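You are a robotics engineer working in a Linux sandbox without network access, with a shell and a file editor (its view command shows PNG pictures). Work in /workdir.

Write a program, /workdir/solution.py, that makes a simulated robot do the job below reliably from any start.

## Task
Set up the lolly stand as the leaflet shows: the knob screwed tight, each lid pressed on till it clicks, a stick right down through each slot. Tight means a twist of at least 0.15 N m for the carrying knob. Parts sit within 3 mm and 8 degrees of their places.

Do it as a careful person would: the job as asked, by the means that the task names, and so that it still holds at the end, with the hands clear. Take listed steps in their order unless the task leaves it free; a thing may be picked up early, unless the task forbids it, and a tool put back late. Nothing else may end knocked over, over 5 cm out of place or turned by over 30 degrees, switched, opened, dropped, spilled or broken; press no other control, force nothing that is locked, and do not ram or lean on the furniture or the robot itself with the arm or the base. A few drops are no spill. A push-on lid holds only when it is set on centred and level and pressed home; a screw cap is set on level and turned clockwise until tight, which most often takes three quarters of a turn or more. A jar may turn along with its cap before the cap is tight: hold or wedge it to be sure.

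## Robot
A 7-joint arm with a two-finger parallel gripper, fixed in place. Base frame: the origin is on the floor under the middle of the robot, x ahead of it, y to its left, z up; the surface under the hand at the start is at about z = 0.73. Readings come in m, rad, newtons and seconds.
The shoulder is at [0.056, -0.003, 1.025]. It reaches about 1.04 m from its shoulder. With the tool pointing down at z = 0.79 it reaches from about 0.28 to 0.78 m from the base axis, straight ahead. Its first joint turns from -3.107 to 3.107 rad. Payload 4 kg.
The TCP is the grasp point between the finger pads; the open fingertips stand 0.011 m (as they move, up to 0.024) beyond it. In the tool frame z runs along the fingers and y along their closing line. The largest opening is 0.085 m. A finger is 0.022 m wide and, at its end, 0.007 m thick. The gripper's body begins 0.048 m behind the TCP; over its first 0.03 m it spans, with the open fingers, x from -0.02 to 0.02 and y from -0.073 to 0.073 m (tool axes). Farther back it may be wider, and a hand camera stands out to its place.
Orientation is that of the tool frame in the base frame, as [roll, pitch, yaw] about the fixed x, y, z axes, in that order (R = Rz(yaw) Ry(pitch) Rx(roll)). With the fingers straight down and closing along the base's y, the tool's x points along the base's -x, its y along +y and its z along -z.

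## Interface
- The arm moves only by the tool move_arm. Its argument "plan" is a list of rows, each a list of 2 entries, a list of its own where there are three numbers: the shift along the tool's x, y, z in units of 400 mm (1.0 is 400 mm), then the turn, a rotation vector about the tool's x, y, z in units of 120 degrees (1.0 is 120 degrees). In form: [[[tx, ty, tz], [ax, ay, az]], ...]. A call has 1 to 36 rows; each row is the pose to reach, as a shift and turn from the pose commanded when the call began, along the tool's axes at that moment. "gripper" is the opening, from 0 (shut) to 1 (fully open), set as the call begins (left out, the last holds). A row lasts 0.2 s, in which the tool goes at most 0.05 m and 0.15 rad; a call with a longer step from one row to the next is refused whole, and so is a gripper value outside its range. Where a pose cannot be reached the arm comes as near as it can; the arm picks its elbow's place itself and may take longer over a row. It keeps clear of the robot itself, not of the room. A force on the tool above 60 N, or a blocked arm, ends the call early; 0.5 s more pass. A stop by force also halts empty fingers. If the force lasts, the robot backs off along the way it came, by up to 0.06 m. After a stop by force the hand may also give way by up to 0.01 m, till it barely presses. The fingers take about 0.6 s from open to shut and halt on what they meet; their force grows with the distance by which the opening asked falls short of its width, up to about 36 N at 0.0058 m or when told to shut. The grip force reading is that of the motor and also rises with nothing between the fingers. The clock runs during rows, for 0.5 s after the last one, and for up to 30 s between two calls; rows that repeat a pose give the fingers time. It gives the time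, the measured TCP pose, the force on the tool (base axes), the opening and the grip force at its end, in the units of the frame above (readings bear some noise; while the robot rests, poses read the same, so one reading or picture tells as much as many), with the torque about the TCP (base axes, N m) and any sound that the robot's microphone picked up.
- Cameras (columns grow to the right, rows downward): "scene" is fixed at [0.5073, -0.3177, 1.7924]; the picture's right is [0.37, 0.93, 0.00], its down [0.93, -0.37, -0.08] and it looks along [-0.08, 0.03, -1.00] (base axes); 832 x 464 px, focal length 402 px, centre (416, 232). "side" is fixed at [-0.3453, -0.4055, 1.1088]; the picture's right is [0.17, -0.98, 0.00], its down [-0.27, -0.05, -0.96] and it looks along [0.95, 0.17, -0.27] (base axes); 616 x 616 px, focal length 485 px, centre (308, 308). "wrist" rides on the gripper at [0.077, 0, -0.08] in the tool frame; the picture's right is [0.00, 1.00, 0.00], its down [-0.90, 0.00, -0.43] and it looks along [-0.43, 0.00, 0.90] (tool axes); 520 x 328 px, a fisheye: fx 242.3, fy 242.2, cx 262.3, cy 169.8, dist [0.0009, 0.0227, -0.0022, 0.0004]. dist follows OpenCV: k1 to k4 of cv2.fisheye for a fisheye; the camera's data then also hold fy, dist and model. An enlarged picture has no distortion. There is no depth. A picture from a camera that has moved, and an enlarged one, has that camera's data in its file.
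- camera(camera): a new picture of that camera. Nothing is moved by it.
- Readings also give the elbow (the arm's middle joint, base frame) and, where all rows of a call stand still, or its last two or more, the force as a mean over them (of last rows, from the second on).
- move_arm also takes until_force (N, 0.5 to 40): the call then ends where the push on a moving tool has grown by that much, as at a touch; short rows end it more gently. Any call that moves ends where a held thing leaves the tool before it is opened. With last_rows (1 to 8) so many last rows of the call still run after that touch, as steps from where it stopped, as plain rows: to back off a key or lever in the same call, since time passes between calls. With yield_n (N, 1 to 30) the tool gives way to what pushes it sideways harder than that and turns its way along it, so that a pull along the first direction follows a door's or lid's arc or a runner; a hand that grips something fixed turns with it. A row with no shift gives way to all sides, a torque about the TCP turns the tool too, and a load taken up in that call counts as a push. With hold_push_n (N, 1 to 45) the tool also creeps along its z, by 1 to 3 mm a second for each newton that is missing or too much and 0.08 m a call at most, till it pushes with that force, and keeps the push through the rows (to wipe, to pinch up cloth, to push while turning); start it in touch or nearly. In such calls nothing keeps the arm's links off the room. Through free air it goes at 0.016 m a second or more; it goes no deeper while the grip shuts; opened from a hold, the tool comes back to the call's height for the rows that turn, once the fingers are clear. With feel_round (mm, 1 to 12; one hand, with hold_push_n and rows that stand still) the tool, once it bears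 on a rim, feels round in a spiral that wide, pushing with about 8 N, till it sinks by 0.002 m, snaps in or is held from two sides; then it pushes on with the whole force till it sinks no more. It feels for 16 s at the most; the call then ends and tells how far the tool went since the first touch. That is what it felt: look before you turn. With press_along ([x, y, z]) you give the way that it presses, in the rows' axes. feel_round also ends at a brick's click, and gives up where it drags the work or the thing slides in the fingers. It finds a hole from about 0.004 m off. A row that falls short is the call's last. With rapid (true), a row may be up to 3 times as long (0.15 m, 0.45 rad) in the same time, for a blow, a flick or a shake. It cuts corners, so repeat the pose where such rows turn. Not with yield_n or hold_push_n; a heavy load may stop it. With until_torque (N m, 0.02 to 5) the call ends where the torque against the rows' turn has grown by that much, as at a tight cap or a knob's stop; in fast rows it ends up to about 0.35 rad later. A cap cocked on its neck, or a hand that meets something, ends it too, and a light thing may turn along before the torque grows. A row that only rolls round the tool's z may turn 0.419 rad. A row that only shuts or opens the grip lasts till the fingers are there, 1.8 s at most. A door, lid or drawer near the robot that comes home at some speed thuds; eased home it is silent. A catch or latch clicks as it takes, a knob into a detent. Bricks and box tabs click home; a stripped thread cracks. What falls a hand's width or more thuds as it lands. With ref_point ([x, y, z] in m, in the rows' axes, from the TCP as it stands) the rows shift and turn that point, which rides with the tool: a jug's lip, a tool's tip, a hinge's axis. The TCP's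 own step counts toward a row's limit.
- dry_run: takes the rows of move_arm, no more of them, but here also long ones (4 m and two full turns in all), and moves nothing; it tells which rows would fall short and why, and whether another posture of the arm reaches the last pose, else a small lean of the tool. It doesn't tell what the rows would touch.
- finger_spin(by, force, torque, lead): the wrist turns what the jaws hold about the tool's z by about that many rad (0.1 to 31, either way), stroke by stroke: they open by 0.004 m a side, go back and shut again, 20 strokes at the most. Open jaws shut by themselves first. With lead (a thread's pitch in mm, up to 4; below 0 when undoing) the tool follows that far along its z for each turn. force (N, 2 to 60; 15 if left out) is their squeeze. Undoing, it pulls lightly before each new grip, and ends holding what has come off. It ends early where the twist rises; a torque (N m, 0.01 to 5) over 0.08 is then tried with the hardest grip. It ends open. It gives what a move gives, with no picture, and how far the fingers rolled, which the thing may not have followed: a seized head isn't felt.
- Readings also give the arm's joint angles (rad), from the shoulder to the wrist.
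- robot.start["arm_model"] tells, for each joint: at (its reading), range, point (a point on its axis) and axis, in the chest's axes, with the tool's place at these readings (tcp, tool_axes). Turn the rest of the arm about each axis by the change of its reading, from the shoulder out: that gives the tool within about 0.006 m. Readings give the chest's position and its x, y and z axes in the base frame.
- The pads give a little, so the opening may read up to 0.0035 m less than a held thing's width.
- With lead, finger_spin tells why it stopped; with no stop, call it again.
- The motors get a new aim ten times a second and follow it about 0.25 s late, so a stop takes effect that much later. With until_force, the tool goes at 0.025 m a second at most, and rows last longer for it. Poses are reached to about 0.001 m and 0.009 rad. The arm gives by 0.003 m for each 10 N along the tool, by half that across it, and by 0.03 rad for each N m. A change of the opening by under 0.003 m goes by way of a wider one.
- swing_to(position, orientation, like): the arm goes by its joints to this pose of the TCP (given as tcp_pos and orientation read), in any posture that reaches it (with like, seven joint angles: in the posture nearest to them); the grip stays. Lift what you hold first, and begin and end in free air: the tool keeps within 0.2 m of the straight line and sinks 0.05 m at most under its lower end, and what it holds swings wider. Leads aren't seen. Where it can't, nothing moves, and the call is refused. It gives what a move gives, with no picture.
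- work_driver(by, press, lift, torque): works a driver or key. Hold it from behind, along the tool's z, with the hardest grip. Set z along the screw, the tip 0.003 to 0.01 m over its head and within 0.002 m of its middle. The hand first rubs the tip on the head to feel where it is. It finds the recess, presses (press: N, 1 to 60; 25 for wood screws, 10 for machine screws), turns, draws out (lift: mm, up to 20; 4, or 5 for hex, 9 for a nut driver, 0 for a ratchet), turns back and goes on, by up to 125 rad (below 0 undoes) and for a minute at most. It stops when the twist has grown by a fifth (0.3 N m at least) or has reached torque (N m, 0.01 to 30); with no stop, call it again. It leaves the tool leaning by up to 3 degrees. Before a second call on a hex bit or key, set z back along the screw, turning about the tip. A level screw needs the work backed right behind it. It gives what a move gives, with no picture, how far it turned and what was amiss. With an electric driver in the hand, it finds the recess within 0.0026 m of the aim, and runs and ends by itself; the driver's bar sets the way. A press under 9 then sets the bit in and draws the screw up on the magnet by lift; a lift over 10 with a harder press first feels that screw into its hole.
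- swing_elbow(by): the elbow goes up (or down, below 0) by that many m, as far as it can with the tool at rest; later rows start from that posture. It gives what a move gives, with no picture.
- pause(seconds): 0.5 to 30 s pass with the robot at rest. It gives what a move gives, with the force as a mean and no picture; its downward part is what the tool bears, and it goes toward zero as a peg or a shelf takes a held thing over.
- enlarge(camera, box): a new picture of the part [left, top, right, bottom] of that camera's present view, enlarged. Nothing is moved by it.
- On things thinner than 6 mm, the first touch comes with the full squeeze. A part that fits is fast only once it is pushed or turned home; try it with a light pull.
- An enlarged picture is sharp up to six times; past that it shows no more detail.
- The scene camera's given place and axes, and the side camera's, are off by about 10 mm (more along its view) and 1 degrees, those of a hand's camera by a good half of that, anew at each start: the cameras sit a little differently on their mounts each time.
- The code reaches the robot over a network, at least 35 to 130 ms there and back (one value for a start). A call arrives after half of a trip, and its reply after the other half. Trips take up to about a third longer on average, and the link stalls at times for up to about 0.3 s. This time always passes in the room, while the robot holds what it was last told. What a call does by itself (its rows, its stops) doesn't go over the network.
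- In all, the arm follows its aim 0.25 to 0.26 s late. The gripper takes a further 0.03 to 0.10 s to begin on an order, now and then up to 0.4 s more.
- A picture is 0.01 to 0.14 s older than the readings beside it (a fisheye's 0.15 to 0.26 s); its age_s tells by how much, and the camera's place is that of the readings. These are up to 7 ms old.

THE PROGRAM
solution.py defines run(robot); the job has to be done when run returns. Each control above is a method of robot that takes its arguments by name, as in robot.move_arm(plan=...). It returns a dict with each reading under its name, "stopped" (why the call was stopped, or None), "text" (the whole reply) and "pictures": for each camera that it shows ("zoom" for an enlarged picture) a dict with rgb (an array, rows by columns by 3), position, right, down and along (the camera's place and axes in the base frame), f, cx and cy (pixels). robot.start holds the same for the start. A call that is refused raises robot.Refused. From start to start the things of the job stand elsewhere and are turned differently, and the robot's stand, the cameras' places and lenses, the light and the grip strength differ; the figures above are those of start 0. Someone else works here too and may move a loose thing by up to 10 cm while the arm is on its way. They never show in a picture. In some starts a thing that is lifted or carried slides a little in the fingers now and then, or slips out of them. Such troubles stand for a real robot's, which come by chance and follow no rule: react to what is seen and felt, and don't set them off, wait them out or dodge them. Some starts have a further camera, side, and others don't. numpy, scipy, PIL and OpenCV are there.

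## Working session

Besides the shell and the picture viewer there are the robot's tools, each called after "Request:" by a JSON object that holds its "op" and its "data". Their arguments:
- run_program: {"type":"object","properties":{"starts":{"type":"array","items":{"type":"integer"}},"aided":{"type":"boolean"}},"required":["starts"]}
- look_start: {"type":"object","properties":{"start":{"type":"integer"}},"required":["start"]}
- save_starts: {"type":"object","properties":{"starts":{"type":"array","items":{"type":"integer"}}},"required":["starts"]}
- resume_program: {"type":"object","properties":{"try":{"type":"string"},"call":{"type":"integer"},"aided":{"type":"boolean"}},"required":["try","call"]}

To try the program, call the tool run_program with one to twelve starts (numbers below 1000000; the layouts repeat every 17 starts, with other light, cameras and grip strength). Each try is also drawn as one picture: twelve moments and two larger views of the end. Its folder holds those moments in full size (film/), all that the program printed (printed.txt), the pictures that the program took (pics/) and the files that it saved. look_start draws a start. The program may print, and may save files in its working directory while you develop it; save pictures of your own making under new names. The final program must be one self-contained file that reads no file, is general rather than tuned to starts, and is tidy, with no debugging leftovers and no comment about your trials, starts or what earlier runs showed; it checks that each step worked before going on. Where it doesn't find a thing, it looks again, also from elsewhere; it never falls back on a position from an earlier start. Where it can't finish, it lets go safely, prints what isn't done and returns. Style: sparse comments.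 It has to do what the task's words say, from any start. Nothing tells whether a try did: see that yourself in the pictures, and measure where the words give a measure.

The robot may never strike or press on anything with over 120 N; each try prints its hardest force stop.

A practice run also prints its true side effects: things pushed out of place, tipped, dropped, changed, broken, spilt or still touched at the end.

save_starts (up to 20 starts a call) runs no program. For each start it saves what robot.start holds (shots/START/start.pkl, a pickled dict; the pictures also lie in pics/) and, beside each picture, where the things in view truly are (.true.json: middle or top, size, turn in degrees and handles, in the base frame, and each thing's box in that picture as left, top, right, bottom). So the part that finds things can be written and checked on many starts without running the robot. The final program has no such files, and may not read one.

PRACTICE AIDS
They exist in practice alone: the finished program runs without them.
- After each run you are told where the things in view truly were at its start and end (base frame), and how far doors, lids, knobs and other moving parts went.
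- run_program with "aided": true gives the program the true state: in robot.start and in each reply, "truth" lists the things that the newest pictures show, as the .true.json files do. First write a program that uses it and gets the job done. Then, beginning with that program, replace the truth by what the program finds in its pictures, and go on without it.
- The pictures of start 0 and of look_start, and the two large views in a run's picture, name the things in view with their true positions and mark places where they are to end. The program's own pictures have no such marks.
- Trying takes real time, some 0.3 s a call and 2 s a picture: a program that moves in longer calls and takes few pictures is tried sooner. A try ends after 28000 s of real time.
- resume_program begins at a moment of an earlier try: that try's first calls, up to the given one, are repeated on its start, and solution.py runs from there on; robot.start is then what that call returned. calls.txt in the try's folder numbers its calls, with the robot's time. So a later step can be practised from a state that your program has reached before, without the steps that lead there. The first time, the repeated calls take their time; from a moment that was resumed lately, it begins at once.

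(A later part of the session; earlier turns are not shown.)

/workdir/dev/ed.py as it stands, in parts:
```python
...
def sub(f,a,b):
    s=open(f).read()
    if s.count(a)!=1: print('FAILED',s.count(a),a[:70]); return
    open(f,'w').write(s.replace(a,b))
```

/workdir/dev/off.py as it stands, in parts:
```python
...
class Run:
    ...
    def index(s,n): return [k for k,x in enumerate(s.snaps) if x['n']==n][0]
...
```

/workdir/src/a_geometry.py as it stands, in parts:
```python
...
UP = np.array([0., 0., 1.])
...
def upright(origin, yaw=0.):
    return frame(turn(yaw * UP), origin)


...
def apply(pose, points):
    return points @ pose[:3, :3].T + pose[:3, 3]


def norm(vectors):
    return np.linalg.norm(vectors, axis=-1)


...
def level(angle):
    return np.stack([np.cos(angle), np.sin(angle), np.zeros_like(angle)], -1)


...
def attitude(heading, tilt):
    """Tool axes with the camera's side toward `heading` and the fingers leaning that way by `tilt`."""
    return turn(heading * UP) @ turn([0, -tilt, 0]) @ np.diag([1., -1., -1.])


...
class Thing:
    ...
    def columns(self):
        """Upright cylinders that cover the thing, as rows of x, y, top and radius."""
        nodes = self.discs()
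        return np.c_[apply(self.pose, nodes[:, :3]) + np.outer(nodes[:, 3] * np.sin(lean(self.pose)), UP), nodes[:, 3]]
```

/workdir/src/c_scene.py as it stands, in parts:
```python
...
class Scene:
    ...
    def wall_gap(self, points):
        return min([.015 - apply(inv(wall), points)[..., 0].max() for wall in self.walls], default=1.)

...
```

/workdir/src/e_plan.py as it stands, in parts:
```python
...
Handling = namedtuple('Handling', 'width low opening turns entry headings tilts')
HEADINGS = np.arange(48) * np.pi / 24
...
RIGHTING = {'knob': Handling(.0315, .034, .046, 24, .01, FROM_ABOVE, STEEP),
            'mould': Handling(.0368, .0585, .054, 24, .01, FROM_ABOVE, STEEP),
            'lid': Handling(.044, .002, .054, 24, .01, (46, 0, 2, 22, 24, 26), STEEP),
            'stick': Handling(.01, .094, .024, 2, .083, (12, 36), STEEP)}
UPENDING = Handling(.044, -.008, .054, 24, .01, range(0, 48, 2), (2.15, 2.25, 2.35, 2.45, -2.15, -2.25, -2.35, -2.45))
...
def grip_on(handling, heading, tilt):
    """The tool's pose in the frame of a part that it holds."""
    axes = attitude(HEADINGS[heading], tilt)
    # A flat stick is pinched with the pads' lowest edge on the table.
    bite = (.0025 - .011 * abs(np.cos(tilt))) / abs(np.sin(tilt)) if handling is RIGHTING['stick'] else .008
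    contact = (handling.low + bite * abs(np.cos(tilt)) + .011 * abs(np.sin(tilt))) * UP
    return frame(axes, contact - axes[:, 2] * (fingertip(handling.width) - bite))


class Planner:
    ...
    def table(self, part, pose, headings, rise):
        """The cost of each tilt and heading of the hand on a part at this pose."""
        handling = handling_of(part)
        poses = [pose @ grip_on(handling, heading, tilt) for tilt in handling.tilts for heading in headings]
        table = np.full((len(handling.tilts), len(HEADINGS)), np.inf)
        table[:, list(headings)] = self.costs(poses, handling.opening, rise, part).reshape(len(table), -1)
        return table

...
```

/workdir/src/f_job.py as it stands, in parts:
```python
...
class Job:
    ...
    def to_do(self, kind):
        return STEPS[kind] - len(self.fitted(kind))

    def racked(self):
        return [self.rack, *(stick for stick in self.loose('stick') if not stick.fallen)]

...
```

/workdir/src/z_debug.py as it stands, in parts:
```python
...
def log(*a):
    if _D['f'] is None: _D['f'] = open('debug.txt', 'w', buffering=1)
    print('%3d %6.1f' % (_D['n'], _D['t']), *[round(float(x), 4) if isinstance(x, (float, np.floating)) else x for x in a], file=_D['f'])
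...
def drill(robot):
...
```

```bash
cd /workdir && sed -n 1,290p src/f_job.py
```

```text
# ---------------------------------------------------------------- the job

STEPS = {'holder': 1, 'knob': 1, 'mould': 6, 'lid': 6, 'stick': 6}
# Heights of seated parts over the table, and of the knob where it first meets its thread.
SEATED = {'holder': .0565, 'knob': .0785, 'mould': .0085, 'lid': .073, 'stick': .012}
THREAD_START = .0868
# How far over its seat a part may seem to stop and still be in it.
LEEWAY = {'holder': .01, 'knob': .0035, 'mould': .025, 'lid': .03, 'stick': .015}
# The span within which a lid may roll between the fingers.
LID_PLAY = 1.2
IN_FINGERS = np.array([.004, .002, .004, .003, .03, .003])
NEARLY_SEATED = np.array([.01, .01, .003, 1e-5, 1e-5, .1])


def vacant(seats, parts):
    return [seat for seat in seats if all(norm(seat.pose[:2, 3] - part.origin[:2]) > .015 for part in parts)]


def shift_group(group, member, found, period):
    """Moves a group so that a member comes to where it was found, turning it as little as its symmetry allows."""
    move = upright(found.origin, member.yaw + wrap(found.yaw - member.yaw, period)) @ inv(member.pose)
    for thing in group:
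        thing.pose = move @ thing.pose


class Job:
    def __init__(self, robot):
        self.robot, self.arm, self.scene = robot, Arm(robot), Scene()
        self.planner = Planner(self.arm, self.scene)
        self.stand, self.places = [], []
        self.hold = self.lost = self.rack = self.centre = None

    def loose(self, kind):
        return [thing for thing in self.scene.things if thing.kind == kind and thing not in self.stand]

    def fitted(self, kind):
        return [thing for thing in self.stand if thing.kind == kind]

    def to_do(self, kind):
        return STEPS[kind] - len(self.fitted(kind))

    def racked(self):
        return [self.rack, *(stick for stick in self.loose('stick') if not stick.fallen)]

    def slots(self):
        return [Thing('stick', self.rack.pose @ upright(slot + .008 * UP)) for slot in SLOTS]

    def outward(self, place):
        return bearing(place - self.arm.shoulder)

    # ------------------------------------------------------------ moving and looking

    def carry_along(self):
        """Keeps a held part's pose up to date, and notices if it has slipped out."""
        if hold := self.hold:
            hold.part.pose = self.arm.pose @ hold.in_hand
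            if self.arm.width < max(hold.handling.width - .008, .001):
                self.hold, hold.part.pose = None, hold.rest
                log('DROPPED', hold.part.origin, [(t['centre'], t['tilt']) for t in self.robot.camera(camera='scene').get('truth', []) if hold.part.kind in t['name'] and (t['tilt'] > 5 or norm(t['centre'][:2] - hold.part.origin[:2]) < .025)])  #D
                # A stick may have dropped back into its slot, so it is tried for there first.
                if hold.part.kind != 'stick':
                    self.lose(hold.part)
                raise Setback('the stick has slipped out')

    def rise(self, height):
        self.arm.move(raised(self.arm.pose, max(self.scene.table + height - self.arm.pose[2, 3], 0)))

    def regain_posture(self):
        with suppress(Setback):
            self.rise(.3)
        if self.arm.pose[2, 3] > self.scene.table + .22:
            self.arm.swing(self.planner.inland(frame(attitude(self.outward(self.centre), 0), self.centre + .31 * UP)))

    def travel(self, goal, opening=None):
        arm = self.arm
        if arm.astray() and apart(arm.pose, goal, .04, .5):
            self.regain_posture()
        self.carry_along()
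        way = self.planner.way(goal, max(arm.width, opening or 0), self.hold and self.hold.part)
        if self.hold and apart(arm.pose, way[0], .01, 1):
            test_drop(self, way)  #D
            arm.move(way[0])
            self.carry_along()
        arm.move(*way, **({} if opening is None else {'gripper': opening / .085}))
        arm.raise_elbow()
        self.carry_along()

    def look(self, *balls):
        view = self.arm.look(self.scene.error, *balls)
        self.carry_along()
        snap(self, view)  #D
        return view

    def stand_off(self, place, height, heading=None, tilt=None):
        """Brings the camera to a height over a place."""
        reach = norm((place - self.arm.shoulder)[:2])
        place = place + level(self.outward(place)) * max(.34 - reach, 0)
        axes = attitude(self.outward(place) if heading is None else heading,
                        np.clip(reach - .05, .25, .7) if tilt is None else tilt)
        with suppress(Setback):
            self.travel(self.planner.inland(frame(axes, [*place[:2], self.scene.table + height] - axes @ MOUNT[:3, 3])))

    def views_round(self, centre, spread, height, side=1):
        """One view after another, from places round a centre."""
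        for ahead, aside in ((-1, 1), (-1, -1), (.7, 1), (0, -1), (-1.3, 0), (0, 1.6), (1, 0), (0, 0)):
            self.stand_off(apply(upright(centre, self.outward(centre)), spread * np.array([ahead, aside * side, 0])), height)
            if self.arm.width < .08 and self.arm.pose[2, 3] > self.scene.table + .16:
                self.arm.grip(.085)
            yield self.look()

    # ------------------------------------------------------------ finding things

    def rough_middles(self):
        picture = self.robot.start['pictures']['scene']
        for swing in (.5, -1., 0.):
            middles = self.scene.rough_middles(picture)
            if all(middle is not None for middle in middles):
                return middles
            self.arm.move(upright((0, 0, 0), -swing * np.sign(self.arm.pose[1, 3]) / 2) @ self.arm.pose)
            picture = self.robot.camera(camera='scene')['pictures']['scene']
        raise Unfinished('the parts are nowhere to be seen')

    def calibrate(self, first):
        """Views the holder from all sides to learn how the camera sits and how high the table is."""
        scene, outward = self.scene, self.outward(self.centre)
        holder, views = scene.sight_holder(first, self.centre), self.views_round(self.centre, .1, .4)
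        while not holder and (view := next(views, None)):
            holder = scene.sight_holder(view, self.centre)
        if not holder:
            raise Unfinished('the ring holder is nowhere to be seen')
        wide, close = [first], []
        for share in (.3, .4):
            place = self.centre + share * (holder.origin - self.centre) - .03 * level(outward)
            toward = wrap(bearing(holder.origin - place) - outward)
            for height, back, tilt in ((.35, 0, .7), (.33, 1.57, .3), (.31, min(3.1, abs(toward) + 2.4), -.1)):
                self.stand_off(place, height, outward + toward - back * np.sign(toward), tilt)
                wide.append(self.look())
                close.append(self.look(holder.ball()))
            if found := scene.calibrate_roughly(wide, self.centre):
                scene.things.append(found)
                scene.calibrate(wide + close, [found])
                return wide
        raise Unfinished('the ring holder cannot be made out')

    def survey(self):
        arm, scene = self.arm, self.scene
        green, pink = self.rough_middles()
        self.centre = centre = (green + pink) / 2
        outward = self.outward(centre)
        if arm.astray():
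            arm.swing(arm.pose)
        with suppress(Setback):
            arm.move(frame(arm.pose[:3, :3], centre - .1 * level(outward) + .31 * UP))
        self.stand_off(centre, .42, outward, .5)
        views = self.calibrate(self.look())
        scene.find_bounds(views, centre, outward)
        for count, view in enumerate(self.views_round(centre, .16, .36, np.sign(wrap(self.outward(green) - outward)))):
            views.append(view)
            if count < 2:
                continue
            for kind in CUTS:
                if missing := STEPS[kind] - len(self.loose(kind)):
                    scene.things += scene.find_standing(kind, views, centre)[:missing]
            for kind, find in (('base', scene.find_base), ('rack', scene.find_rack)):
                if not self.loose(kind):
                    scene.things += filter(None, [find(views, centre)])
            missing = [kind for kind in ('base', 'rack', *CUTS) if len(self.loose(kind)) < STEPS.get(kind, 1)]
            log('missing', missing)  #D
            if not missing:
                break
        if not self.loose('base') or not self.loose('rack'):
            raise Unfinished(f'not found: {", ".join(missing)}')
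        self.stand, (self.rack,) = self.loose('base'), self.loose('rack')
        self.places = np.array([thing.origin for thing in scene.things])
        scene.find_clutter(views, centre, self.rack)
        scene.things += self.slots()
        compare(self, *scene.things)  #D

    def lose(self, part):
        self.scene.things.remove(part)
        self.lost = part
        raise Setback(f'the {part.kind} is not where it was')

    def search(self, kind):
        """Looks for missing parts, first round the one last lost and then all over the table."""
        scene, views = self.scene, []
        areas = [(self.lost.origin, .06, .28, .3, 5)] if self.lost else []
        self.lost = None
        for centre, spread, height, half, count in [*areas, (self.centre, .16, .36, .6, 8)]:
            for view in islice(self.views_round(centre, spread, height), count):
                views = views[-3:] + [view]
                if len(views) < 3:
                    continue
                found = scene.find_standing(kind, views, centre, half) if kind in CUTS else []
                if kind in LYING and not found:
                    found = scene.find_fallen(kind, views, centre, half)
                if kind == 'holder' and (holder := scene.find_holder(view, centre)):
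                    found = [holder] if fit(views, [holder], scene.things) > .4 else []
                scene.things += found[:self.to_do(kind) - len(self.loose(kind))]
                if len(self.loose(kind)) == self.to_do(kind):
                    return
        if not self.loose(kind):
            raise Unfinished(f'a {kind} is nowhere to be seen')

    def follow(self, group, find, period):
        """Finds the stand or the rack again, with all that is on it, when it is not where it was."""
        views = []
        for view in self.views_round(group[0].origin, .08, .34):
            views = views[-3:] + [view]
            if len(views) > 2 and (found := find(views, group[0].origin)):
                log('followed', found.kind, change(group[0].pose, found.pose))  #D
                return shift_group(group, group[0], found, period)

    def locate(self, part, span=np.pi):
        """Looks closely at a loose part, and gives it up if it is no longer about where it was."""
        group = self.racked() if part in self.racked() else [part]
        view = self.look(group[0].ball())
        before = part.pose  #D
        share = fit([view], group, self.scene.things, .008)
        if part.kind == 'lid' and not part.fallen:
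            fit_yaw(view, part, slot_edges, span)
        log('located', part.kind, 'share %.2f' % share, change(before, part.pose))  #D
        compare(self, part)  #D
        if self.rack not in group and share < (.3 if part.fallen else .45):
            self.lose(part)
        if share < .14:
            self.follow(group, self.scene.find_rack, np.pi)
            raise Setback('the rack is not where it was')

    def view_stand(self):
        """Measures the stand from straight above, with the turn of the post or of the holder on it."""
        base, scene = self.stand[0], self.scene
        for _ in range(3):
            self.stand_off(base.origin, .27, tilt=.5)
            view = self.look((base.origin + .04 * UP, .1))
            for holder in self.fitted('holder'):
                if found := scene.find_holder(view, base.origin, SEATED['holder']):
                    shift_group(self.stand, holder, found, np.pi / 3)
            share = [fit([view], self.stand, scene.things, search) for search in (.008, .003)][-1]
            log('stand share', share)  #D
            if share > .35:
                break
            self.follow(self.stand, scene.find_base, .001)
        else:
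            raise Unfinished('the stand cannot be made out')
        if not self.fitted('holder'):
            view = self.look((base.origin + .075 * UP, .015))
            fit([view], [base], [], .003)
            fit_yaw(view, base, post_edges, np.pi / 3)
        compare(self, *self.stand[:2])  #D

    # ------------------------------------------------------------ handling a part

    def pick(self, part, grip, places):
        arm, handling = self.arm, handling_of(part)
        for _ in range(4):
            planned = part.pose @ grip
            self.travel(raised(planned, .03), handling.opening)
            self.locate(part)
            if not apart(planned, part.pose @ grip, .006, .1):
                break
            if (grip := self.planner.grip(part, places)) is None:
                raise Setback(f'the {part.kind} cannot be taken as it lies')
        else:
            raise Setback(f'the {part.kind} does not keep still')
        goal = part.pose @ grip
        if apart(planned, goal, .003, .05):
            arm.move(raised(goal, .03))
        if arm.feel(goal, 5, .008) and arm.pose[2, 3] - goal[2, 3] > .004:
            arm.failed.append(goal)
            raise Setback(f'the fingers met something on their way to the {part.kind}')
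        arm.run([arm.pose])
        self.locate(part, LID_PLAY)
        if apart(arm.pose, part.pose @ grip, .005, .15):
            raise Setback(f'the {part.kind} is not between the fingers')
        arm.grip(0)
        log('gripped', arm.width)  #D
        if not max(handling.width - .0045, .001) < arm.width < handling.width + .003:
            empty = arm.width < .001
            arm.grip(handling.opening)
            if empty:
                self.lose(part)
            raise Setback(f'the fingers have not closed well on the {part.kind}')
        self.hold = Hold(part, arm.pose)

    def check_grip(self, view):
        """Measures how far the held part has slid or turned in the fingers."""
        hold, kind = self.hold, self.hold.part.kind
```

```bash
cd /workdir && sed -n 290,560p src/f_job.py; cat src/z_debug.py; cat dev/build.py dev/ed.py dev/show.sh
```

```text
        hold, kind = self.hold, self.hold.part.kind
        gripped = part = Thing(kind, view.tool @ hold.gripped)
        if kind != 'stick':
            slack = IN_FINGERS + [0, 0, 0, 0, 0, .05 * (kind == 'holder')]
            trials = [Thing(kind, raised(gripped.pose, -slide)) for slide in (0, .004, .008, .012)]
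            shares = [fit([view], [trial], [], .003, slack, view.tool) for trial in trials]
            best = trials[np.argmax(shares)]
            log('in hand', kind, np.round(shares, 2), change(gripped.pose, best.pose))  #D
            if max(shares) > .6 and apart(gripped.pose, best.pose, .0025, .03):
                part = best
                log('SLID')  #D
        if hold.handling is HANDLING['lid']:
            fit_yaw(view, part, slot_edges, LID_PLAY)
        hold.in_hand = inv(view.tool) @ part.pose
        self.carry_along()
        compare(self, part)  #D

    def check_stand(self, view, host):
        before = host.pose  #D
        share = fit([view], self.stand, self.scene.things)
        log('stand', 'share %.2f' % share, change(before, host.pose))  #D
        if share < .25:
            self.put_down()
            self.view_stand()
            raise Setback('the stand is not where it was')
        if host.kind in ('mould', 'lid'):
            before = host.pose
            share = fit([view], [host], self.scene.things, .002, STANDING / 10)
            log('host', host.kind, 'share %.2f' % share, change(before, host.pose))  #D
            if share < .5:
                host.pose = before
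        compare(self, host)  #D

    def place(self, seats):
        """Sets the held part into one of the seats and lets go."""
        arm, hold, part = self.arm, self.hold, self.hold.part
        entry = hold.handling.entry
        for _ in range(3):
            seat, by = self.planner.seat(hold, seats)
            if seat is None:
                self.put_down()
                raise Setback(f'the {part.kind} cannot be set in as it is held')
            planned = hold.tool(seat.pose @ by)
            self.travel(raised(planned, entry + .033))
            view = self.look(part.ball(), (seat.pose[:3, 3] + entry * UP, .06 if part.kind == 'knob' else .035))
            self.check_grip(view)
            self.check_stand(view, seat.host)
            goal = hold.tool(seat.pose @ by)
            if not apart(planned, goal, .005, .08):
                break
        else:
            raise Setback(f'the {part.kind} does not keep still in the fingers')
        if not arm.feel(raised(goal, entry + .006), 4):
            arm.settle(raised(goal, entry + .006))
        self.lower(goal)
        if part.kind == 'lid':
            self.press_home(goal)
        self.hold, part.pose = None, seat.pose @ by
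        self.stand.append(part)
        if part.kind == 'knob':
            self.screw_tight()
            part.pose = raised(part.pose, SEATED['knob'] - THREAD_START)
        else:
            arm.grip(hold.handling.opening)

    def lower(self, goal):
        """Lowers the held part till it bears on its seat, stirring it if it is held up on the way."""
        arm, hold = self.arm, self.hold
        for attempt in range(3):
            if attempt:
                self.stir(raised(goal, arm.pose[2, 3] - goal[2, 3] - .002) @ hold.in_hand, .001 * (attempt + .5))
            touched = arm.feel(raised(goal, -.008), 4)
            log('touch', touched, (arm.pose[:3, 3] - goal[:3, 3]) * 1e3)  #D
            if not touched:
                raise Setback(f'the {hold.part.kind} has met no seat')
            if arm.pose[2, 3] - goal[2, 3] < LEEWAY[hold.part.kind]:
                return
        raise Setback(f'the {hold.part.kind} has not gone down into its seat')

    def stir(self, middle, radius):
        """Moves the held part in a small spiral and turns it to and fro, so that it finds its way in."""
        self.arm.run([self.hold.tool(middle @ upright(radius * np.sin(phase / 4) * level(phase), .07 * np.sin(phase / 2)))
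                      for phase in np.linspace(0, 4 * np.pi, 17)])

    def press_home(self, goal):
        arm = self.arm
        for force in (0, 8, 16, 28):
            if force:
                arm.feel(raised(arm.pose, -max(arm.pose[2, 3] - goal[2, 3], 0) - .001 * force - .003), force, .002)
                log('press', force, (arm.pose[:3, 3] - goal[:3, 3]) * 1e3)  #D
            if 'snap' in str(arm.reply.get('heard')):
                return
        raise Setback('the lid has not clicked')

    def screw_tight(self):
        arm = self.arm
        for _ in range(12):
            arm.reply = self.robot.finger_spin(by=20, force=15, torque=.06, lead=1.25)
            arm.pose = arm.measured()
            trace(arm, 'spin', {})  #D
            with suppress(Setback):
                if arm.reply['stopped'] and abs(arm.reply['fingers rolled']) < 3 and self.tighten():
                    return
        raise Unfinished('the knob does not get tight')

    def tighten(self):
        """Twists the knob while pressing on it, so that the stand cannot turn. Returns whether it is tight."""
        arm, place = self.arm, self.arm.pose[:3, 3]
        arm.move(frame(attitude(self.outward(place) + .5, 0), place), gripper=HANDLING['knob'].opening / .085)
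        arm.grip(0)
        borne = 0
        for torque in (.15, .2, .24, .24, .28, .28):
            arm.run([arm.pose] * 3, hold_push_n=8)
            twisted = arm.reply['moment'][2]
            if arm.run([arm.pose @ upright((0, 0, 0), .015 * k) for k in range(1, 13)], hold_push_n=8, until_torque=torque):
                borne = max(borne, torque + min(twisted, 0))
            elif torque > .24:
                break
        log('borne', borne)  #D
        arm.grip(HANDLING['knob'].opening)
        arm.pose = arm.measured()
        return borne > .19

    def confirm(self, part):
        """Backs off a part that has been let go and looks at how it sits."""
        arm, expected = self.arm, part.pose
        arm.move(raised(arm.pose, .035))
        if part.kind == 'stick':
            return
        view = self.look(part.ball())
        share = fit([view], [part], self.scene.things, .003, NEARLY_SEATED)
        log('seated', part.kind, 'share %.2f' % share, change(expected, part.pose))  #D
        if part.kind in ('holder', 'mould') and (share < .4 or apart(expected, part.pose, .005, .2)):
            self.stand.remove(part)
            raise Setback(f'the {part.kind} does not sit right')
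        part.pose = raised(part.pose, expected[2, 3] - part.origin[2]) if share > .4 else expected
        if part.kind == 'lid':
            self.straighten(view, part, bearing(expected[:3, 0]))
        compare(self, part)  #D

    def straighten(self, view, lid, yaw):
        """Turns a lid, and its mould with it, if its slot is askew."""
        arm = self.arm
        fit_yaw(view, lid, slot_edges, LID_PLAY)
        log('askew', np.degrees(wrap(yaw - lid.yaw, np.pi)))  #D
        if abs(askew := wrap(yaw - lid.yaw, np.pi)) > .085:
            arm.feel(raised(arm.pose, -.033), 5, .008)
            arm.grip(0)
            arm.move(upright(lid.origin, askew) @ inv(upright(lid.origin)) @ arm.pose)
            arm.grip(HANDLING['lid'].opening)
            arm.move(raised(arm.pose, .035))
            fit_yaw(self.look(lid.ball()), lid, slot_edges, LID_PLAY)

    def put_down(self):
        """Stands the held part on its resting place."""
        arm, hold = self.arm, self.hold
        self.travel(raised(hold.tool(hold.rest), .05))
        self.check_grip(self.look(hold.part.ball()))
        arm.feel(raised(hold.tool(hold.rest), -.008), 3)
        arm.grip(hold.handling.opening)
        self.hold, hold.part.pose = None, hold.rest
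        arm.move(raised(arm.pose, .04))

    def free_spots(self, part):
        """Clear places in easy reach, between those where the parts first stood."""
        places = ((self.places[:, None] + self.places) / 2)[np.triu_indices(len(self.places))]
        places = places[abs(norm((places - self.arm.shoulder)[:, :2]) - .47) < .15]
        columns, spots = self.scene.columns(part), []
        room = (cdist(places[:, :2], columns[:, :2]) - columns[:, 3]).min(1)
        for place in places[np.argsort(-room)][:np.sum(room >= min(room.max(), .05))]:
            if all(norm(place - spot) > .05 for spot in spots):
                spots.append(place)
        return spots[:6]

    def destinations(self, part, seats):
        """Where a part may be taken, best first: to a seat, to stand on a free spot, or to lie there more handily."""
        if not part.fallen:
            yield seats
        spots = self.free_spots(part)
        yield (goals := [Thing(part.kind, upright(spot)) for spot in spots] if part.kind in CUTS else seats)
        if part.fallen:
            lying = [Thing(part.kind, upright(spot, self.outward(spot) + yaw) @ LYING[part.kind])
                     for spot in spots[:4] for yaw in (1.6, 2.4, np.pi, -2.4, -1.6)]
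            onward = self.planner.setting(Thing(part.kind, LYING[part.kind]), goals)
            yield [thing for thing in lying if np.min(self.planner.taking(thing) + onward) < 15]

    def take(self, kind, seats):
        """Picks up the first loose part that can be brought nearer to a seat."""
        for part in self.planner.in_order(self.loose(kind)):
            for places in self.destinations(part, seats):
                if (grip := self.planner.grip(part, places)) is not None:
                    self.pick(part, grip, places)
                    if places is not seats:
                        self.hold.park(*self.planner.seat(self.hold, places))
                    return
        raise Unfinished(f'there is no room to take a {kind} to its place')

    # ------------------------------------------------------------ the leaflet's steps

    def seats(self, kind):
        base = self.stand[0]
        if kind == 'holder':
            return [Seat(base, upright(SEATED[kind] * UP))]
        if kind == 'knob':
            return [Seat(base, upright(THREAD_START * UP))]
        holder = self.fitted('holder')[0]
        if kind == 'mould':
            return [Seat(holder, upright(ring + (SEATED[kind] - SEATED['holder']) * UP)) for ring in RINGS]
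        # The leaflet shows all slots parallel, along a pair of spokes.
        outward = self.outward(base.origin)
        slots = outward + wrap(holder.yaw - outward, np.pi / 3)
        return [Seat(host, upright((SEATED[kind] - SEATED[host.kind]) * UP, (slots - host.yaw) * (kind == 'lid')))
                for host in self.fitted('mould' if kind == 'lid' else 'lid')]

    def advance(self, kind, seats):
        """Does the next thing toward filling the seats."""
        if not self.hold:
            if self.lost or not self.loose(kind):
                self.search(kind)
            self.take(kind, seats)
        if self.hold.parking:
            self.put_down()
        else:
            self.place(seats)
            self.confirm(self.stand[-1])

    def assemble(self, kind):
        if kind in ('holder', 'knob', 'mould'):
            self.view_stand()
        seats, trouble = self.seats(kind), f'the {kind} cannot be brought to its place'
        for _ in range(STEPS[kind] + 16):
            try:
                self.advance(kind, vacant(seats, self.fitted(kind)))
            except Setback as setback:
                log('SETBACK', setback)  #D
                trouble = str(setback)
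                with suppress(Setback):
                    self.carry_along()
                with suppress(Setback):
                    self.arm.move(raised(self.arm.pose, .04 + (self.hold.handling.entry if self.hold else 0)))
            if not self.to_do(kind):
                return
        raise Unfinished(trouble)

    def withdraw(self):
        if self.hold:
            self.put_down()
        self.rise(.25)


def run(robot):
    job = Job(robot)
    try:
        job.survey()
        for kind in STEPS:
            job.assemble(kind)
    except (Unfinished, Setback, robot.Refused) as reason:
        print(f'Stopped: {reason}.')
    try:
        job.withdraw()
    except (Setback, robot.Refused) as reason:
        print(f'Could not clear the hand away: {reason}.')
    left = ', '.join(f'{job.to_do(kind)} x {kind}' for kind in STEPS if job.to_do(kind))
    print(f'Not fitted: {left}.' if left else 'The lolly stand is set up.')


import pickle, traceback, time
np.set_printoptions(precision=4, suppress=True, linewidth=220, legacy='1.25')
_D = dict(f=None, t=0, snaps=[], truth=[], n=0)
def log(*a):
    if _D['f'] is None: _D['f'] = open('debug.txt', 'w', buffering=1)
    print('%3d %6.1f' % (_D['n'], _D['t']), *[round(float(x), 4) if isinstance(x, (float, np.floating)) else x for x in a], file=_D['f'])
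def trace(arm, n, options):
    r = arm.reply
    skip = ('stopped','text','time','tcp_pos','orientation','ft_force','moment','width','grasp_force','joint angles','elbow','chest position','chest axes','truth','pictures',"joints allow a turn about the tool's z of")
    log('    .', n, options, np.array(r['tcp_pos']), 'd', np.round((r['tcp_pos'] - arm.pose[:3, 3]) * 1e3, 1), 'F', r['ft_force'], 'M', r['moment'][2], 'w', r['width'], 'j', np.round(r['joint angles'], 1), (r['stopped'] or '')[:150], {k: v for k, v in r.items() if k not in skip and not k.startswith('stopped')} or '')
def change(a, b, about=None):
    R = np.eye(3) if about is None else about[:3, :3]
    return 'shift %s turn %s' % (np.round((b[:3, 3] - a[:3, 3]) @ R * 1e3, 1), np.round(np.degrees(rotvec(b[:3, :3] @ a[:3, :3].T) @ R), 1))
def snap(job, view):
    T = job.scene.things
    _D['snaps'].append(dict(n=_D['n'], error=job.scene.error.copy(), table=job.scene.table, width=view.width, things=[(t.kind, t.pose.copy()) for t in T],
        stand=[T.index(t) for t in job.stand], held=T.index(job.hold.part) if job.hold else None, truth=_D['truth'], walls=job.scene.walls, clutter=job.scene.clutter, leaflets=job.scene.leaflets))
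def compare(job, *things):
    names = dict(base='base', holder='holder', knob='knob', mould='lolly mould', lid='lid', stick='stick', rack='rack')
    for t in things:
        c = [x for x in _D['truth'] if names[t.kind] in x['name']]
        m = t.ball()[0]
        if c:
            x = min(c, key=lambda x: norm(m - x['centre']))
            if norm(m - x['centre']) < .03:
                per = dict(base=60, holder=60, lid=180, stick=180).get(t.kind)
                log('   vs truth', t.kind, np.round((m - x['centre']) * 1e3, 1), 'yaw', round(wrap(np.degrees(t.yaw) - x['yaw'], per), 1) if per else '', 'tilt', round(np.degrees(lean(t.pose)), 1), x['tilt'])
DROPS = {'stick': 2, 'lid': 2, 'mould': 1}
def test_drop(job, way):
    hold, arm = job.hold, job.arm
    if DROPS.get(hold.part.kind) and hold.handling is HANDLING[hold.part.kind] and norm(hold.part.origin - hold.rest[:3, 3]) < .01:
        DROPS[hold.part.kind] -= 1
        way_ = unit(way[-2][:3, 3] - way[0][:3, 3]); h = np.random.default_rng().uniform(0, .04); log('TEST DROP', hold.part.kind, h)
        arm.move(way[0], frame(origin=way_ * h) @ way[0])
        try: arm.run([frame(origin=way_ * .04 * k) @ arm.pose for k in (1, 2)], gripper=(arm.width + .004) / .085); arm.grip(0)
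        except Setback: arm.grip(0)
        job.carry_along()
class _Robot:
    def __init__(s, robot): s.r, s.start, s.Refused = robot, robot.start, robot.Refused
    def __getattr__(s, name):
        def call(**kw):
            r = getattr(s.r, name)(**kw); _D['n'] += 1; _D['t'] = r.get('time', _D['t'])
            if r.get('truth') and r.get('pictures'): _D['truth'] = r['truth']
            return r
        return call
_run = run
def run(robot):
    try: _run(_Robot(robot))
    except Exception:
        log(traceback.format_exc()); print(traceback.format_exc()[-300:])
    finally:
        pickle.dump(_D['snaps'], open('snaps.pkl', 'wb')); log('cpu', time.process_time())
def drill(robot):
    job = Job(robot); job.survey(); arm = job.arm; rng = np.random.default_rng(); flips = 0
    for k in range(22):
        try:
            if job.lost: job.search('lid')
            if job.hold: job.put_down()
            elif any(p.fallen for p in job.loose('lid')): flips += 1; job.take('lid', [])
            elif flips > 3: break
            else:
                part = min(job.loose('lid'), key=lambda p: norm(p.origin - job.centre)); job.pick(part, job.planner.grip(part, [Thing('lid', part.pose)]), [Thing('lid', part.pose)])
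                spot = job.free_spots(part)[0]; job.hold.rest = upright(spot, part.yaw)
                job.travel(raised(job.hold.tool(job.hold.rest), .09)); log('TEST DROP')
                job.travel(frame(attitude(job.outward(spot), .9), spot + .12 * UP)); arm.grip(.06); arm.grip(0); job.carry_along()
        except Setback as s:
            log('SETBACK', s)
            with suppress(Setback): job.carry_along()
            with suppress(Setback): arm.move(raised(arm.pose, .04))
    job.withdraw()
DRILL = False
if DRILL: _run = drill
import glob,sys
final=len(sys.argv)>1
s=''.join(open(f).read() for f in sorted(glob.glob('/workdir/src/[a-y]_*.py')))
if final: s=''.join(l for l in s.splitlines(True) if not l.rstrip().endswith('#D'))
else: s+=open('/workdir/src/z_debug.py').read()
open('/workdir/solution.py','w').write(s); compile(s,'s','exec'); print(len(s.splitlines()),'lines')
A,B,C,D,P,J,Z=['/workdir/src/'+f for f in ('a_geometry.py','b_vision.py','c_scene.py','d_arm.py','e_plan.py','f_job.py','z_debug.py')]
def sub(f,a,b):
    s=open(f).read()
    if s.count(a)!=1: print('FAILED',s.count(a),a[:70]); return
    open(f,'w').write(s.replace(a,b))
#!/bin/bash
# show.sh run from to [t]  : debug lines between call numbers; t keeps traces
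awk -v a=$2 -v b=$3 '$1>=a && $1<=b' runs/$1/debug.txt | sed -E "s/\{'mean force[^]]*\](, )?\}?//; s/stopped in row ([0-9]+): (.{0,50}).*/STOP\1 \2/; s/ +/ /g" | ( [ "$4" = t ] && cat || grep -v ' \. ' ) | cut -c1-230
```

```bash
cd /workdir && python - <<'E'
exec(open('dev/ed.py').read())
sub(P,'''    axes = attitude(HEADINGS[heading], tilt)
    # A flat stick is pinched with the pads' lowest edge on the table.
    bite = (.0025 - .011 * abs(np.cos(tilt))) / abs(np.sin(tilt)) if handling is RIGHTING['stick'] else .008
    contact = (handling.low + bite * abs(np.cos(tilt)) + .011 * abs(np.sin(tilt))) * UP
''','''    axes, sine, cosine = attitude(HEADINGS[heading], tilt), abs(np.sin(tilt)), abs(np.cos(tilt))
    low, bite = handling.low, .008
    if handling is RIGHTING['stick']:
        # A flat stick is pinched short of its round end, by the pads' corners that rest on the table.
        low, bite = low - .022 * sine, (.0025 - .011 * cosine) / sine
    contact = (low + bite * cosine + .011 * sine) * UP
''')
sub(P,"'stick': Handling(.01, .094, .024","'stick': Handling(.01, .103, .024")
E
ls runs | tr '\n' ' '; echo; for d in runs/01[0-5]*; do echo "$d: $(grep -h SETBACK $d/debug.txt 2>/dev/null | sed -E 's/^ *[0-9]+ +[0-9.]+ SETBACK //' | cut -c1-40 | sort | uniq -c | tr -s ' ' | tr '\n' ';')"; done
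```

```text
002_start4 003_start4 004_start4 005_start4 006_start4 007_start4 008_start4 009_start0 009_start1 009_start10 009_start11 009_start12 009_start2 009_start3 009_start5 009_start6 009_start7 009_start8 009_start9 010_start18 010_start23 011_start18 011_start23 012_start18 013_start18 014_start34 014_start35 014_start36 014_start37 014_start38 014_start39 014_start40 014_start41 014_start42 014_start43 014_start44 014_start45 015_start46 015_start47 015_start48 015_start49 015_start50 015_start51 015_start52 015_start53 015_start54 015_start55 015_start56 015_start57 016_start46 016_start56 016_start57 016_start58 016_start59 016_start60 017_start35 017_start37 017_start40 017_start42 018_start35 018_start42 019_start35 019_start57 020_start35 020_start37 020_start40 020_start42 020_start46 
runs/010_start18:  9 the holder has not gone down into its se;
runs/010_start23:  1 the arm fell short;
runs/011_start18: 
runs/011_start23:  1 the arm fell short; 2 the holder has not gone down into its se; 1 the knob is not where it was;
runs/012_start18: 
runs/013_start18: 
runs/014_start34:  1 stopped in row 9: the held thing left th; 1 the holder has not gone down into its se; 1 the knob has not gone down into its seat;
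runs/014_start35:  9 the mould has not gone down into its sea;
runs/014_start36:  1 the stick has not gone down into its sea;
runs/014_start37:  1 the stick has not gone down into its sea;
runs/014_start38: 
runs/014_start39: 
runs/014_start40:  1 stopped in row 7: the held thing left th; 2 the holder has not gone down into its se; 1 the knob has not gone down into its seat; 1 the stick has not gone down into its sea;
runs/014_start41:  1 the knob has not gone down into its seat; 1 the stick has not gone down into its sea;
runs/014_start42: 
runs/014_start43:  1 the stick has not gone down into its sea;
runs/014_start44:  3 the knob has not gone down into its seat; 1 the lid cannot be set in as it is held; 1 the stick cannot be set in as it is held; 3 the stick has not gone down into its sea;
runs/014_start45:  1 the stick has not gone down into its sea;
runs/015_start46:  1 the lid is not where it was;
runs/015_start47:  1 the lid is not where it was;
runs/015_start48: 
runs/015_start49:  1 the mould is not where it was;
runs/015_start50: 
runs/015_start51:  2 stopped in row 6: the held thing left th;
runs/015_start52: 
runs/015_start53:  1 stopped in row 8: the held thing left th;
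runs/015_start54: 
runs/015_start55:  1 stopped in row 6: the held thing left th; 1 the holder is not where it was;
runs/015_start56:  1 the lid has not clicked;
runs/015_start57: 
```

```bash
cd /workdir && python - <<'E'
exec(open('dev/ed.py').read())
sub(Z,"DROPS = {'stick': 2, 'lid': 2, 'mould': 1}","DROPS = {}")
s=open(Z).read()
s=s[:s.index('def drill(robot):')]
s+='''SHIFTS = {('holder', 1, False): 'stand', ('mould', 4, True): 'stand', ('lid', 3, True): 'stand', ('stick', 5, False): 'rack', ('stick', 3, True): 'stand'}
ASKEW = [5, 2]
def shove(job, group):
    rng = np.random.default_rng(); columns = job.scene.columns(*group); best = None
    own = np.vstack([t.columns() for t in group])
    for _ in range(30):
        d = level(rng.uniform(0, 6.3)) * rng.uniform(.05, .1); m = upright(group[0].origin + d, rng.uniform(-.3, .3)) @ inv(upright(group[0].origin))
        p = apply(m, own[:, :3]); gap = (cdist(p[:, :2], columns[:, :2]) - columns[:, 3] - own[:, 3:]).min()
        if job.scene.wall_gap(p) > .06 and norm(p[:, :2]).max() < .85 and (best is None or gap > best[0]): best = (gap, m, d)
        if best and best[0] > .01: break
    for t in group: t.pose = best[1] @ t.pose
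    log('TEST SHIFT', group[0].kind, best[2], best[0])
_place, _take, _view_stand, _check_grip = Job.place, Job.take, Job.view_stand, Job.check_grip
def _maybe(job, kind, holding):
    what = SHIFTS.pop((kind, job.to_do(kind), holding), None)
    if what: shove(job, job.stand if what == 'stand' else job.racked())
def place(job, seats): _maybe(job, job.hold.part.kind, True); _place(job, seats)
def take(job, kind, seats): _maybe(job, kind, False); _take(job, kind, seats)
def check_grip(job, view):
    _check_grip(job, view)
    if job.hold.part.kind == 'lid' and job.to_do('lid') in ASKEW:
        log('TEST ASKEW'); job.hold.in_hand = job.hold.in_hand @ upright((0, 0, 0), .22)
        job._askew = getattr(job, '_askew', 0) + 1
Job.place, Job.take, Job.check_grip = place, take, check_grip
'''
open(Z,'w').write(s)
E
python dev/build.py
```

```text
1701 lines
```

Request:
{"op": "run_program", "data": {"starts": [48,50,52,54], "aided": true}}

```text
start 48: the program ran to its end; ended at 843 s after 380 calls; force stops 0; side effects: none; picture: runs/021_start48/film.png
truly, at the start (base frame, m): lolly stand base middle [0.656, 0.107, 0.777], turned 49.0 degrees; ring holder middle [0.725, 0.35, 0.741], turned -60.0 degrees; lolly mould middle [0.514, -0.136, 0.767], turned -109.0 degrees; lolly stick middle [0.748, -0.038, 0.795], turned 1.0 degrees; lolly mould middle [0.491, 0.033, 0.767], turned -121.0 degrees; lolly stick middle [0.748, -0.07, 0.795], turned 1.0 degrees; lolly mould middle [0.355, -0.096, 0.767], turned -37.0 degrees; lolly stick middle [0.749, -0.104, 0.795], turned 1.0 degrees; lolly mould middle [0.639, -0.246, 0.767], turned 53.0 degrees; lolly stick middle [0.749, -0.134, 0.795], turned 1.0 degrees; lolly mould middle [0.383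, 0.042, 0.767], turned -163.0 degrees; lolly stick middle [0.75, -0.168, 0.795], turned 1.0 degrees; lolly mould middle [0.665, -0.062, 0.767], turned 143.0 degrees; lolly stick middle [0.75, -0.198, 0.795], turned 1.0 degrees; carrying knob middle [0.454, 0.113, 0.759], turned 9.0 degrees; mould lid middle [0.299, 0.336, 0.741], turned 38.0 degrees
truly, at the end (base frame, m): lolly stand base middle [0.656, 0.108, 0.777], turned 49.0 degrees; ring holder middle [0.656, 0.108, 0.798], turned -71.0 degrees; lolly mould middle [0.637, 0.166, 0.776], turned -157.0 degrees; lolly stick middle [0.748, -0.038, 0.795], turned 1.0 degrees; lolly mould middle [0.717, 0.096, 0.776], turned -140.0 degrees; lolly stick middle [0.748, -0.07, 0.795], turned 1.0 degrees; lolly mould middle [0.596, 0.12, 0.776], turned -40.0 degrees; lolly stick middle [0.749, -0.104, 0.795], turned 1.0 degrees; lolly mould middle [0.615, 0.06, 0.776], turned 86.0 degrees; lolly stick middle [0.749, -0.134, 0.795], turned 1.0 degrees; lolly mould middle [0.697, 0.154, 0.776], turned -131.0 degrees; lolly stick middle [0.75, -0.168, 0.795], turned 1.0 degrees; lolly mould middle [0.676, 0.05, 0.776], turned 123.0 degrees; lolly stick middle [0.75, -0.198, 0.795], turned 1.0 degrees; carrying knob middle [0.656, 0.108, 0.838], turned 24.0 degrees; mould lid middle [0.676, 0.05, 0.814], turned -10.0 degrees
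Stopped: the stand cannot be made out.
Not fitted: 3 x lid, 6 x stick.

start 50: the program ran to its end; ended at 523 s after 199 calls; force stops 0; side effects: none; picture: runs/021_start50/film.png
truly, at the start (base frame, m): lolly stand base middle [0.666, 0.122, 0.777], turned 2.0 degrees; ring holder middle [0.735, 0.352, 0.741], turned -59.0 degrees; lolly mould middle [0.441, 0.069, 0.767], turned -77.0 degrees; lolly stick middle [0.695, -0.067, 0.795], turned 9.0 degrees; lolly mould middle [0.523, -0.088, 0.767], turned -170.0 degrees; lolly stick middle [0.7, -0.099, 0.795], turned 9.0 degrees; lolly mould middle [0.535, 0.112, 0.767], turned 180.0 degrees; lolly stick middle [0.705, -0.133, 0.795], turned 9.0 degrees; lolly mould middle [0.471, -0.185, 0.767], turned 76.0 degrees; lolly stick middle [0.709, -0.162, 0.795], turned 9.0 degrees; lolly mould middle [0.438, -0.105, 0.767], turned -3.0 degrees; lolly stick middle [0.714, -0.196, 0.795], turned 9.0 degrees; lolly mould middle [0.392, -0.229, 0.767], turned 86.0 degrees; lolly stick middle [0.719, -0.226, 0.795], turned 9.0 degrees; carrying knob middle [0.515, 0.187, 0.759], turned -125.0 degrees; mould lid middle [0.338, 0.277, 0.741], turned 20.0 degrees
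truly, at the end (base frame, m): lolly stand base middle [0.668, 0.123, 0.777], turned 1.0 degrees; ring holder middle [0.668, 0.123, 0.798], turned -59.0 degrees; lolly mould middle [0.44, 0.068, 0.767], turned -76.0 degrees; lolly stick middle [0.695, -0.067, 0.795], turned 9.0 degrees; lolly mould middle [0.523, -0.088, 0.767], turned -170.0 degrees; lolly stick middle [0.7, -0.099, 0.795], turned 9.0 degrees; lolly mould middle [0.606, 0.122, 0.776], turned -179.0 degrees; lolly stick middle [0.705, -0.133, 0.795], turned 9.0 degrees; lolly mould middle [0.471, -0.185, 0.767], turned 76.0 degrees; lolly stick middle [0.709, -0.162, 0.795], turned 9.0 degrees; lolly mould middle [0.7, 0.069, 0.776], turned -1.0 degrees; lolly stick middle [0.714, -0.196, 0.795], turned 9.0 degrees; lolly mould middle [0.392, -0.229, 0.767], turned 86.0 degrees; lolly stick middle [0.719, -0.226, 0.795], turned 9.0 degrees; carrying knob middle [0.668, 0.123, 0.838], turned 170.0 degrees; mould lid middle [0.338, 0.277, 0.741], turned 20.0 degrees
Stopped: the stand cannot be made out.
Not fitted: 4 x mould, 6 x lid, 6 x stick.

start 52: the program ran to its end; ended at 823 s after 364 calls; force stops 0; side effects: none; picture: runs/021_start52/film.png
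truly, at the start (base frame, m): lolly stand base middle [0.615, 0.023, 0.777], turned -90.0 degrees; ring holder middle [0.725, 0.25, 0.741], turned -60.0 degrees; lolly mould middle [0.451, -0.222, 0.767], turned -119.0 degrees; lolly stick middle [0.727, -0.104, 0.795], turned -5.0 degrees; lolly mould middle [0.736, -0.025, 0.767], turned 9.0 degrees; lolly stick middle [0.724, -0.136, 0.795], turned -5.0 degrees; lolly mould middle [0.689, -0.349, 0.767], turned -178.0 degrees; lolly stick middle [0.721, -0.17, 0.795], turned -5.0 degrees; lolly mould middle [0.502, -0.144, 0.767], turned -165.0 degrees; lolly stick middle [0.718, -0.2, 0.795], turned -5.0 degrees; lolly mould middle [0.587, -0.196, 0.767], turned 72.0 degrees; lolly stick middle [0.715, -0.234, 0.795], turned -5.0 degrees; lolly mould middle [0.803, -0.304, 0.767], turned -67.0 degrees; lolly stick middle [0.712, -0.263, 0.795], turned -5.0 degrees; carrying knob middle [0.381, -0.053, 0.759], turned -146.0 degrees; mould lid middle [0.474, 0.273, 0.741], turned 92.0 degrees
truly, at the end (base frame, m): lolly stand base middle [0.613, 0.022, 0.777], turned -90.0 degrees; ring holder middle [0.613, 0.022, 0.798], turned -90.0 degrees; lolly mould middle [0.612, -0.039, 0.776], turned 1.0 degrees; lolly stick middle [0.727, -0.104, 0.795], turned -5.0 degrees; lolly mould middle [0.667, -0.008, 0.776], turned 15.0 degrees; lolly stick middle [0.724, -0.136, 0.795], turned -5.0 degrees; lolly mould middle [0.667, 0.053, 0.776], turned -118.0 degrees; lolly stick middle [0.721, -0.17, 0.795], turned -5.0 degrees; lolly mould middle [0.613, 0.084, 0.776], turned -47.0 degrees; lolly stick middle [0.718, -0.2, 0.795], turned -5.0 degrees; lolly mould middle [0.56, -0.008, 0.776], turned 124.0 degrees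; lolly stick middle [0.715, -0.234, 0.795], turned -5.0 degrees; lolly mould middle [0.56, 0.054, 0.776], turned -14.0 degrees; lolly stick middle [0.712, -0.263, 0.795], turned -5.0 degrees; carrying knob middle [0.613, 0.022, 0.838], turned -153.0 degrees; mould lid middle [0.473, 0.273, 0.741], turned 93.0 degrees
Stopped: the stand cannot be made out.
Not fitted: 3 x lid, 6 x stick.

start 54: the program ran to its end; ended at 494 s after 190 calls; force stops 0; side effects: none; picture: runs/021_start54/film.png
truly, at the start (base frame, m): lolly stand base middle [0.671, 0.107, 0.777], turned -87.0 degrees; ring holder middle [0.735, 0.348, 0.741], turned -60.0 degrees; lolly mould middle [0.486, 0.137, 0.767], turned -85.0 degrees; lolly stick middle [0.725, -0.061, 0.795], turned -1.0 degrees; lolly mould middle [0.839, -0.227, 0.767], turned -14.0 degrees; lolly stick middle [0.724, -0.093, 0.795], turned -1.0 degrees; lolly mould middle [0.398, -0.125, 0.767], turned 34.0 degrees; lolly stick middle [0.724, -0.127, 0.795], turned -1.0 degrees; lolly mould middle [0.529, -0.055, 0.767], turned 119.0 degrees; lolly stick middle [0.724, -0.157, 0.795], turned -1.0 degrees; lolly mould middle [0.54, 0.025, 0.767], turned -154.0 degrees; lolly stick middle [0.723, -0.191, 0.795], turned -1.0 degrees; lolly mould middle [0.584, -0.153, 0.767], turned -94.0 degrees; lolly stick middle [0.723, -0.221, 0.795], turned -1.0 degrees; carrying knob middle [0.418, 0.095, 0.759], turned -21.0 degrees; mould lid middle [0.487, 0.442, 0.741], turned -176.0 degrees
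truly, at the end (base frame, m): lolly stand base middle [0.673, 0.107, 0.777], turned -88.0 degrees; ring holder middle [0.674, 0.107, 0.798], turned -87.0 degrees; lolly mould middle [0.486, 0.137, 0.767], turned -85.0 degrees; lolly stick middle [0.725, -0.061, 0.795], turned -1.0 degrees; lolly mould middle [0.622, 0.075, 0.776], turned -4.0 degrees; lolly stick middle [0.724, -0.093, 0.795], turned -1.0 degrees; lolly mould middle [0.67, 0.169, 0.776], turned 104.0 degrees; lolly stick middle [0.724, -0.127, 0.795], turned -1.0 degrees; lolly mould middle [0.529, -0.055, 0.767], turned 119.0 degrees; lolly stick middle [0.724, -0.157, 0.795], turned -1.0 degrees; lolly mould middle [0.541, 0.025, 0.767], turned -153.0 degrees; lolly stick middle [0.723, -0.191, 0.795], turned -1.0 degrees; lolly mould middle [0.584, -0.153, 0.767], turned -94.0 degrees; lolly stick middle [0.723, -0.221, 0.795], turned -1.0 degrees; carrying knob middle [0.673, 0.107, 0.838], turned -40.0 degrees; mould lid middle [0.487, 0.442, 0.741], turned -176.0 degrees
Stopped: the stand cannot be made out.
Not fitted: 4 x mould, 6 x lid, 6 x stick.
```

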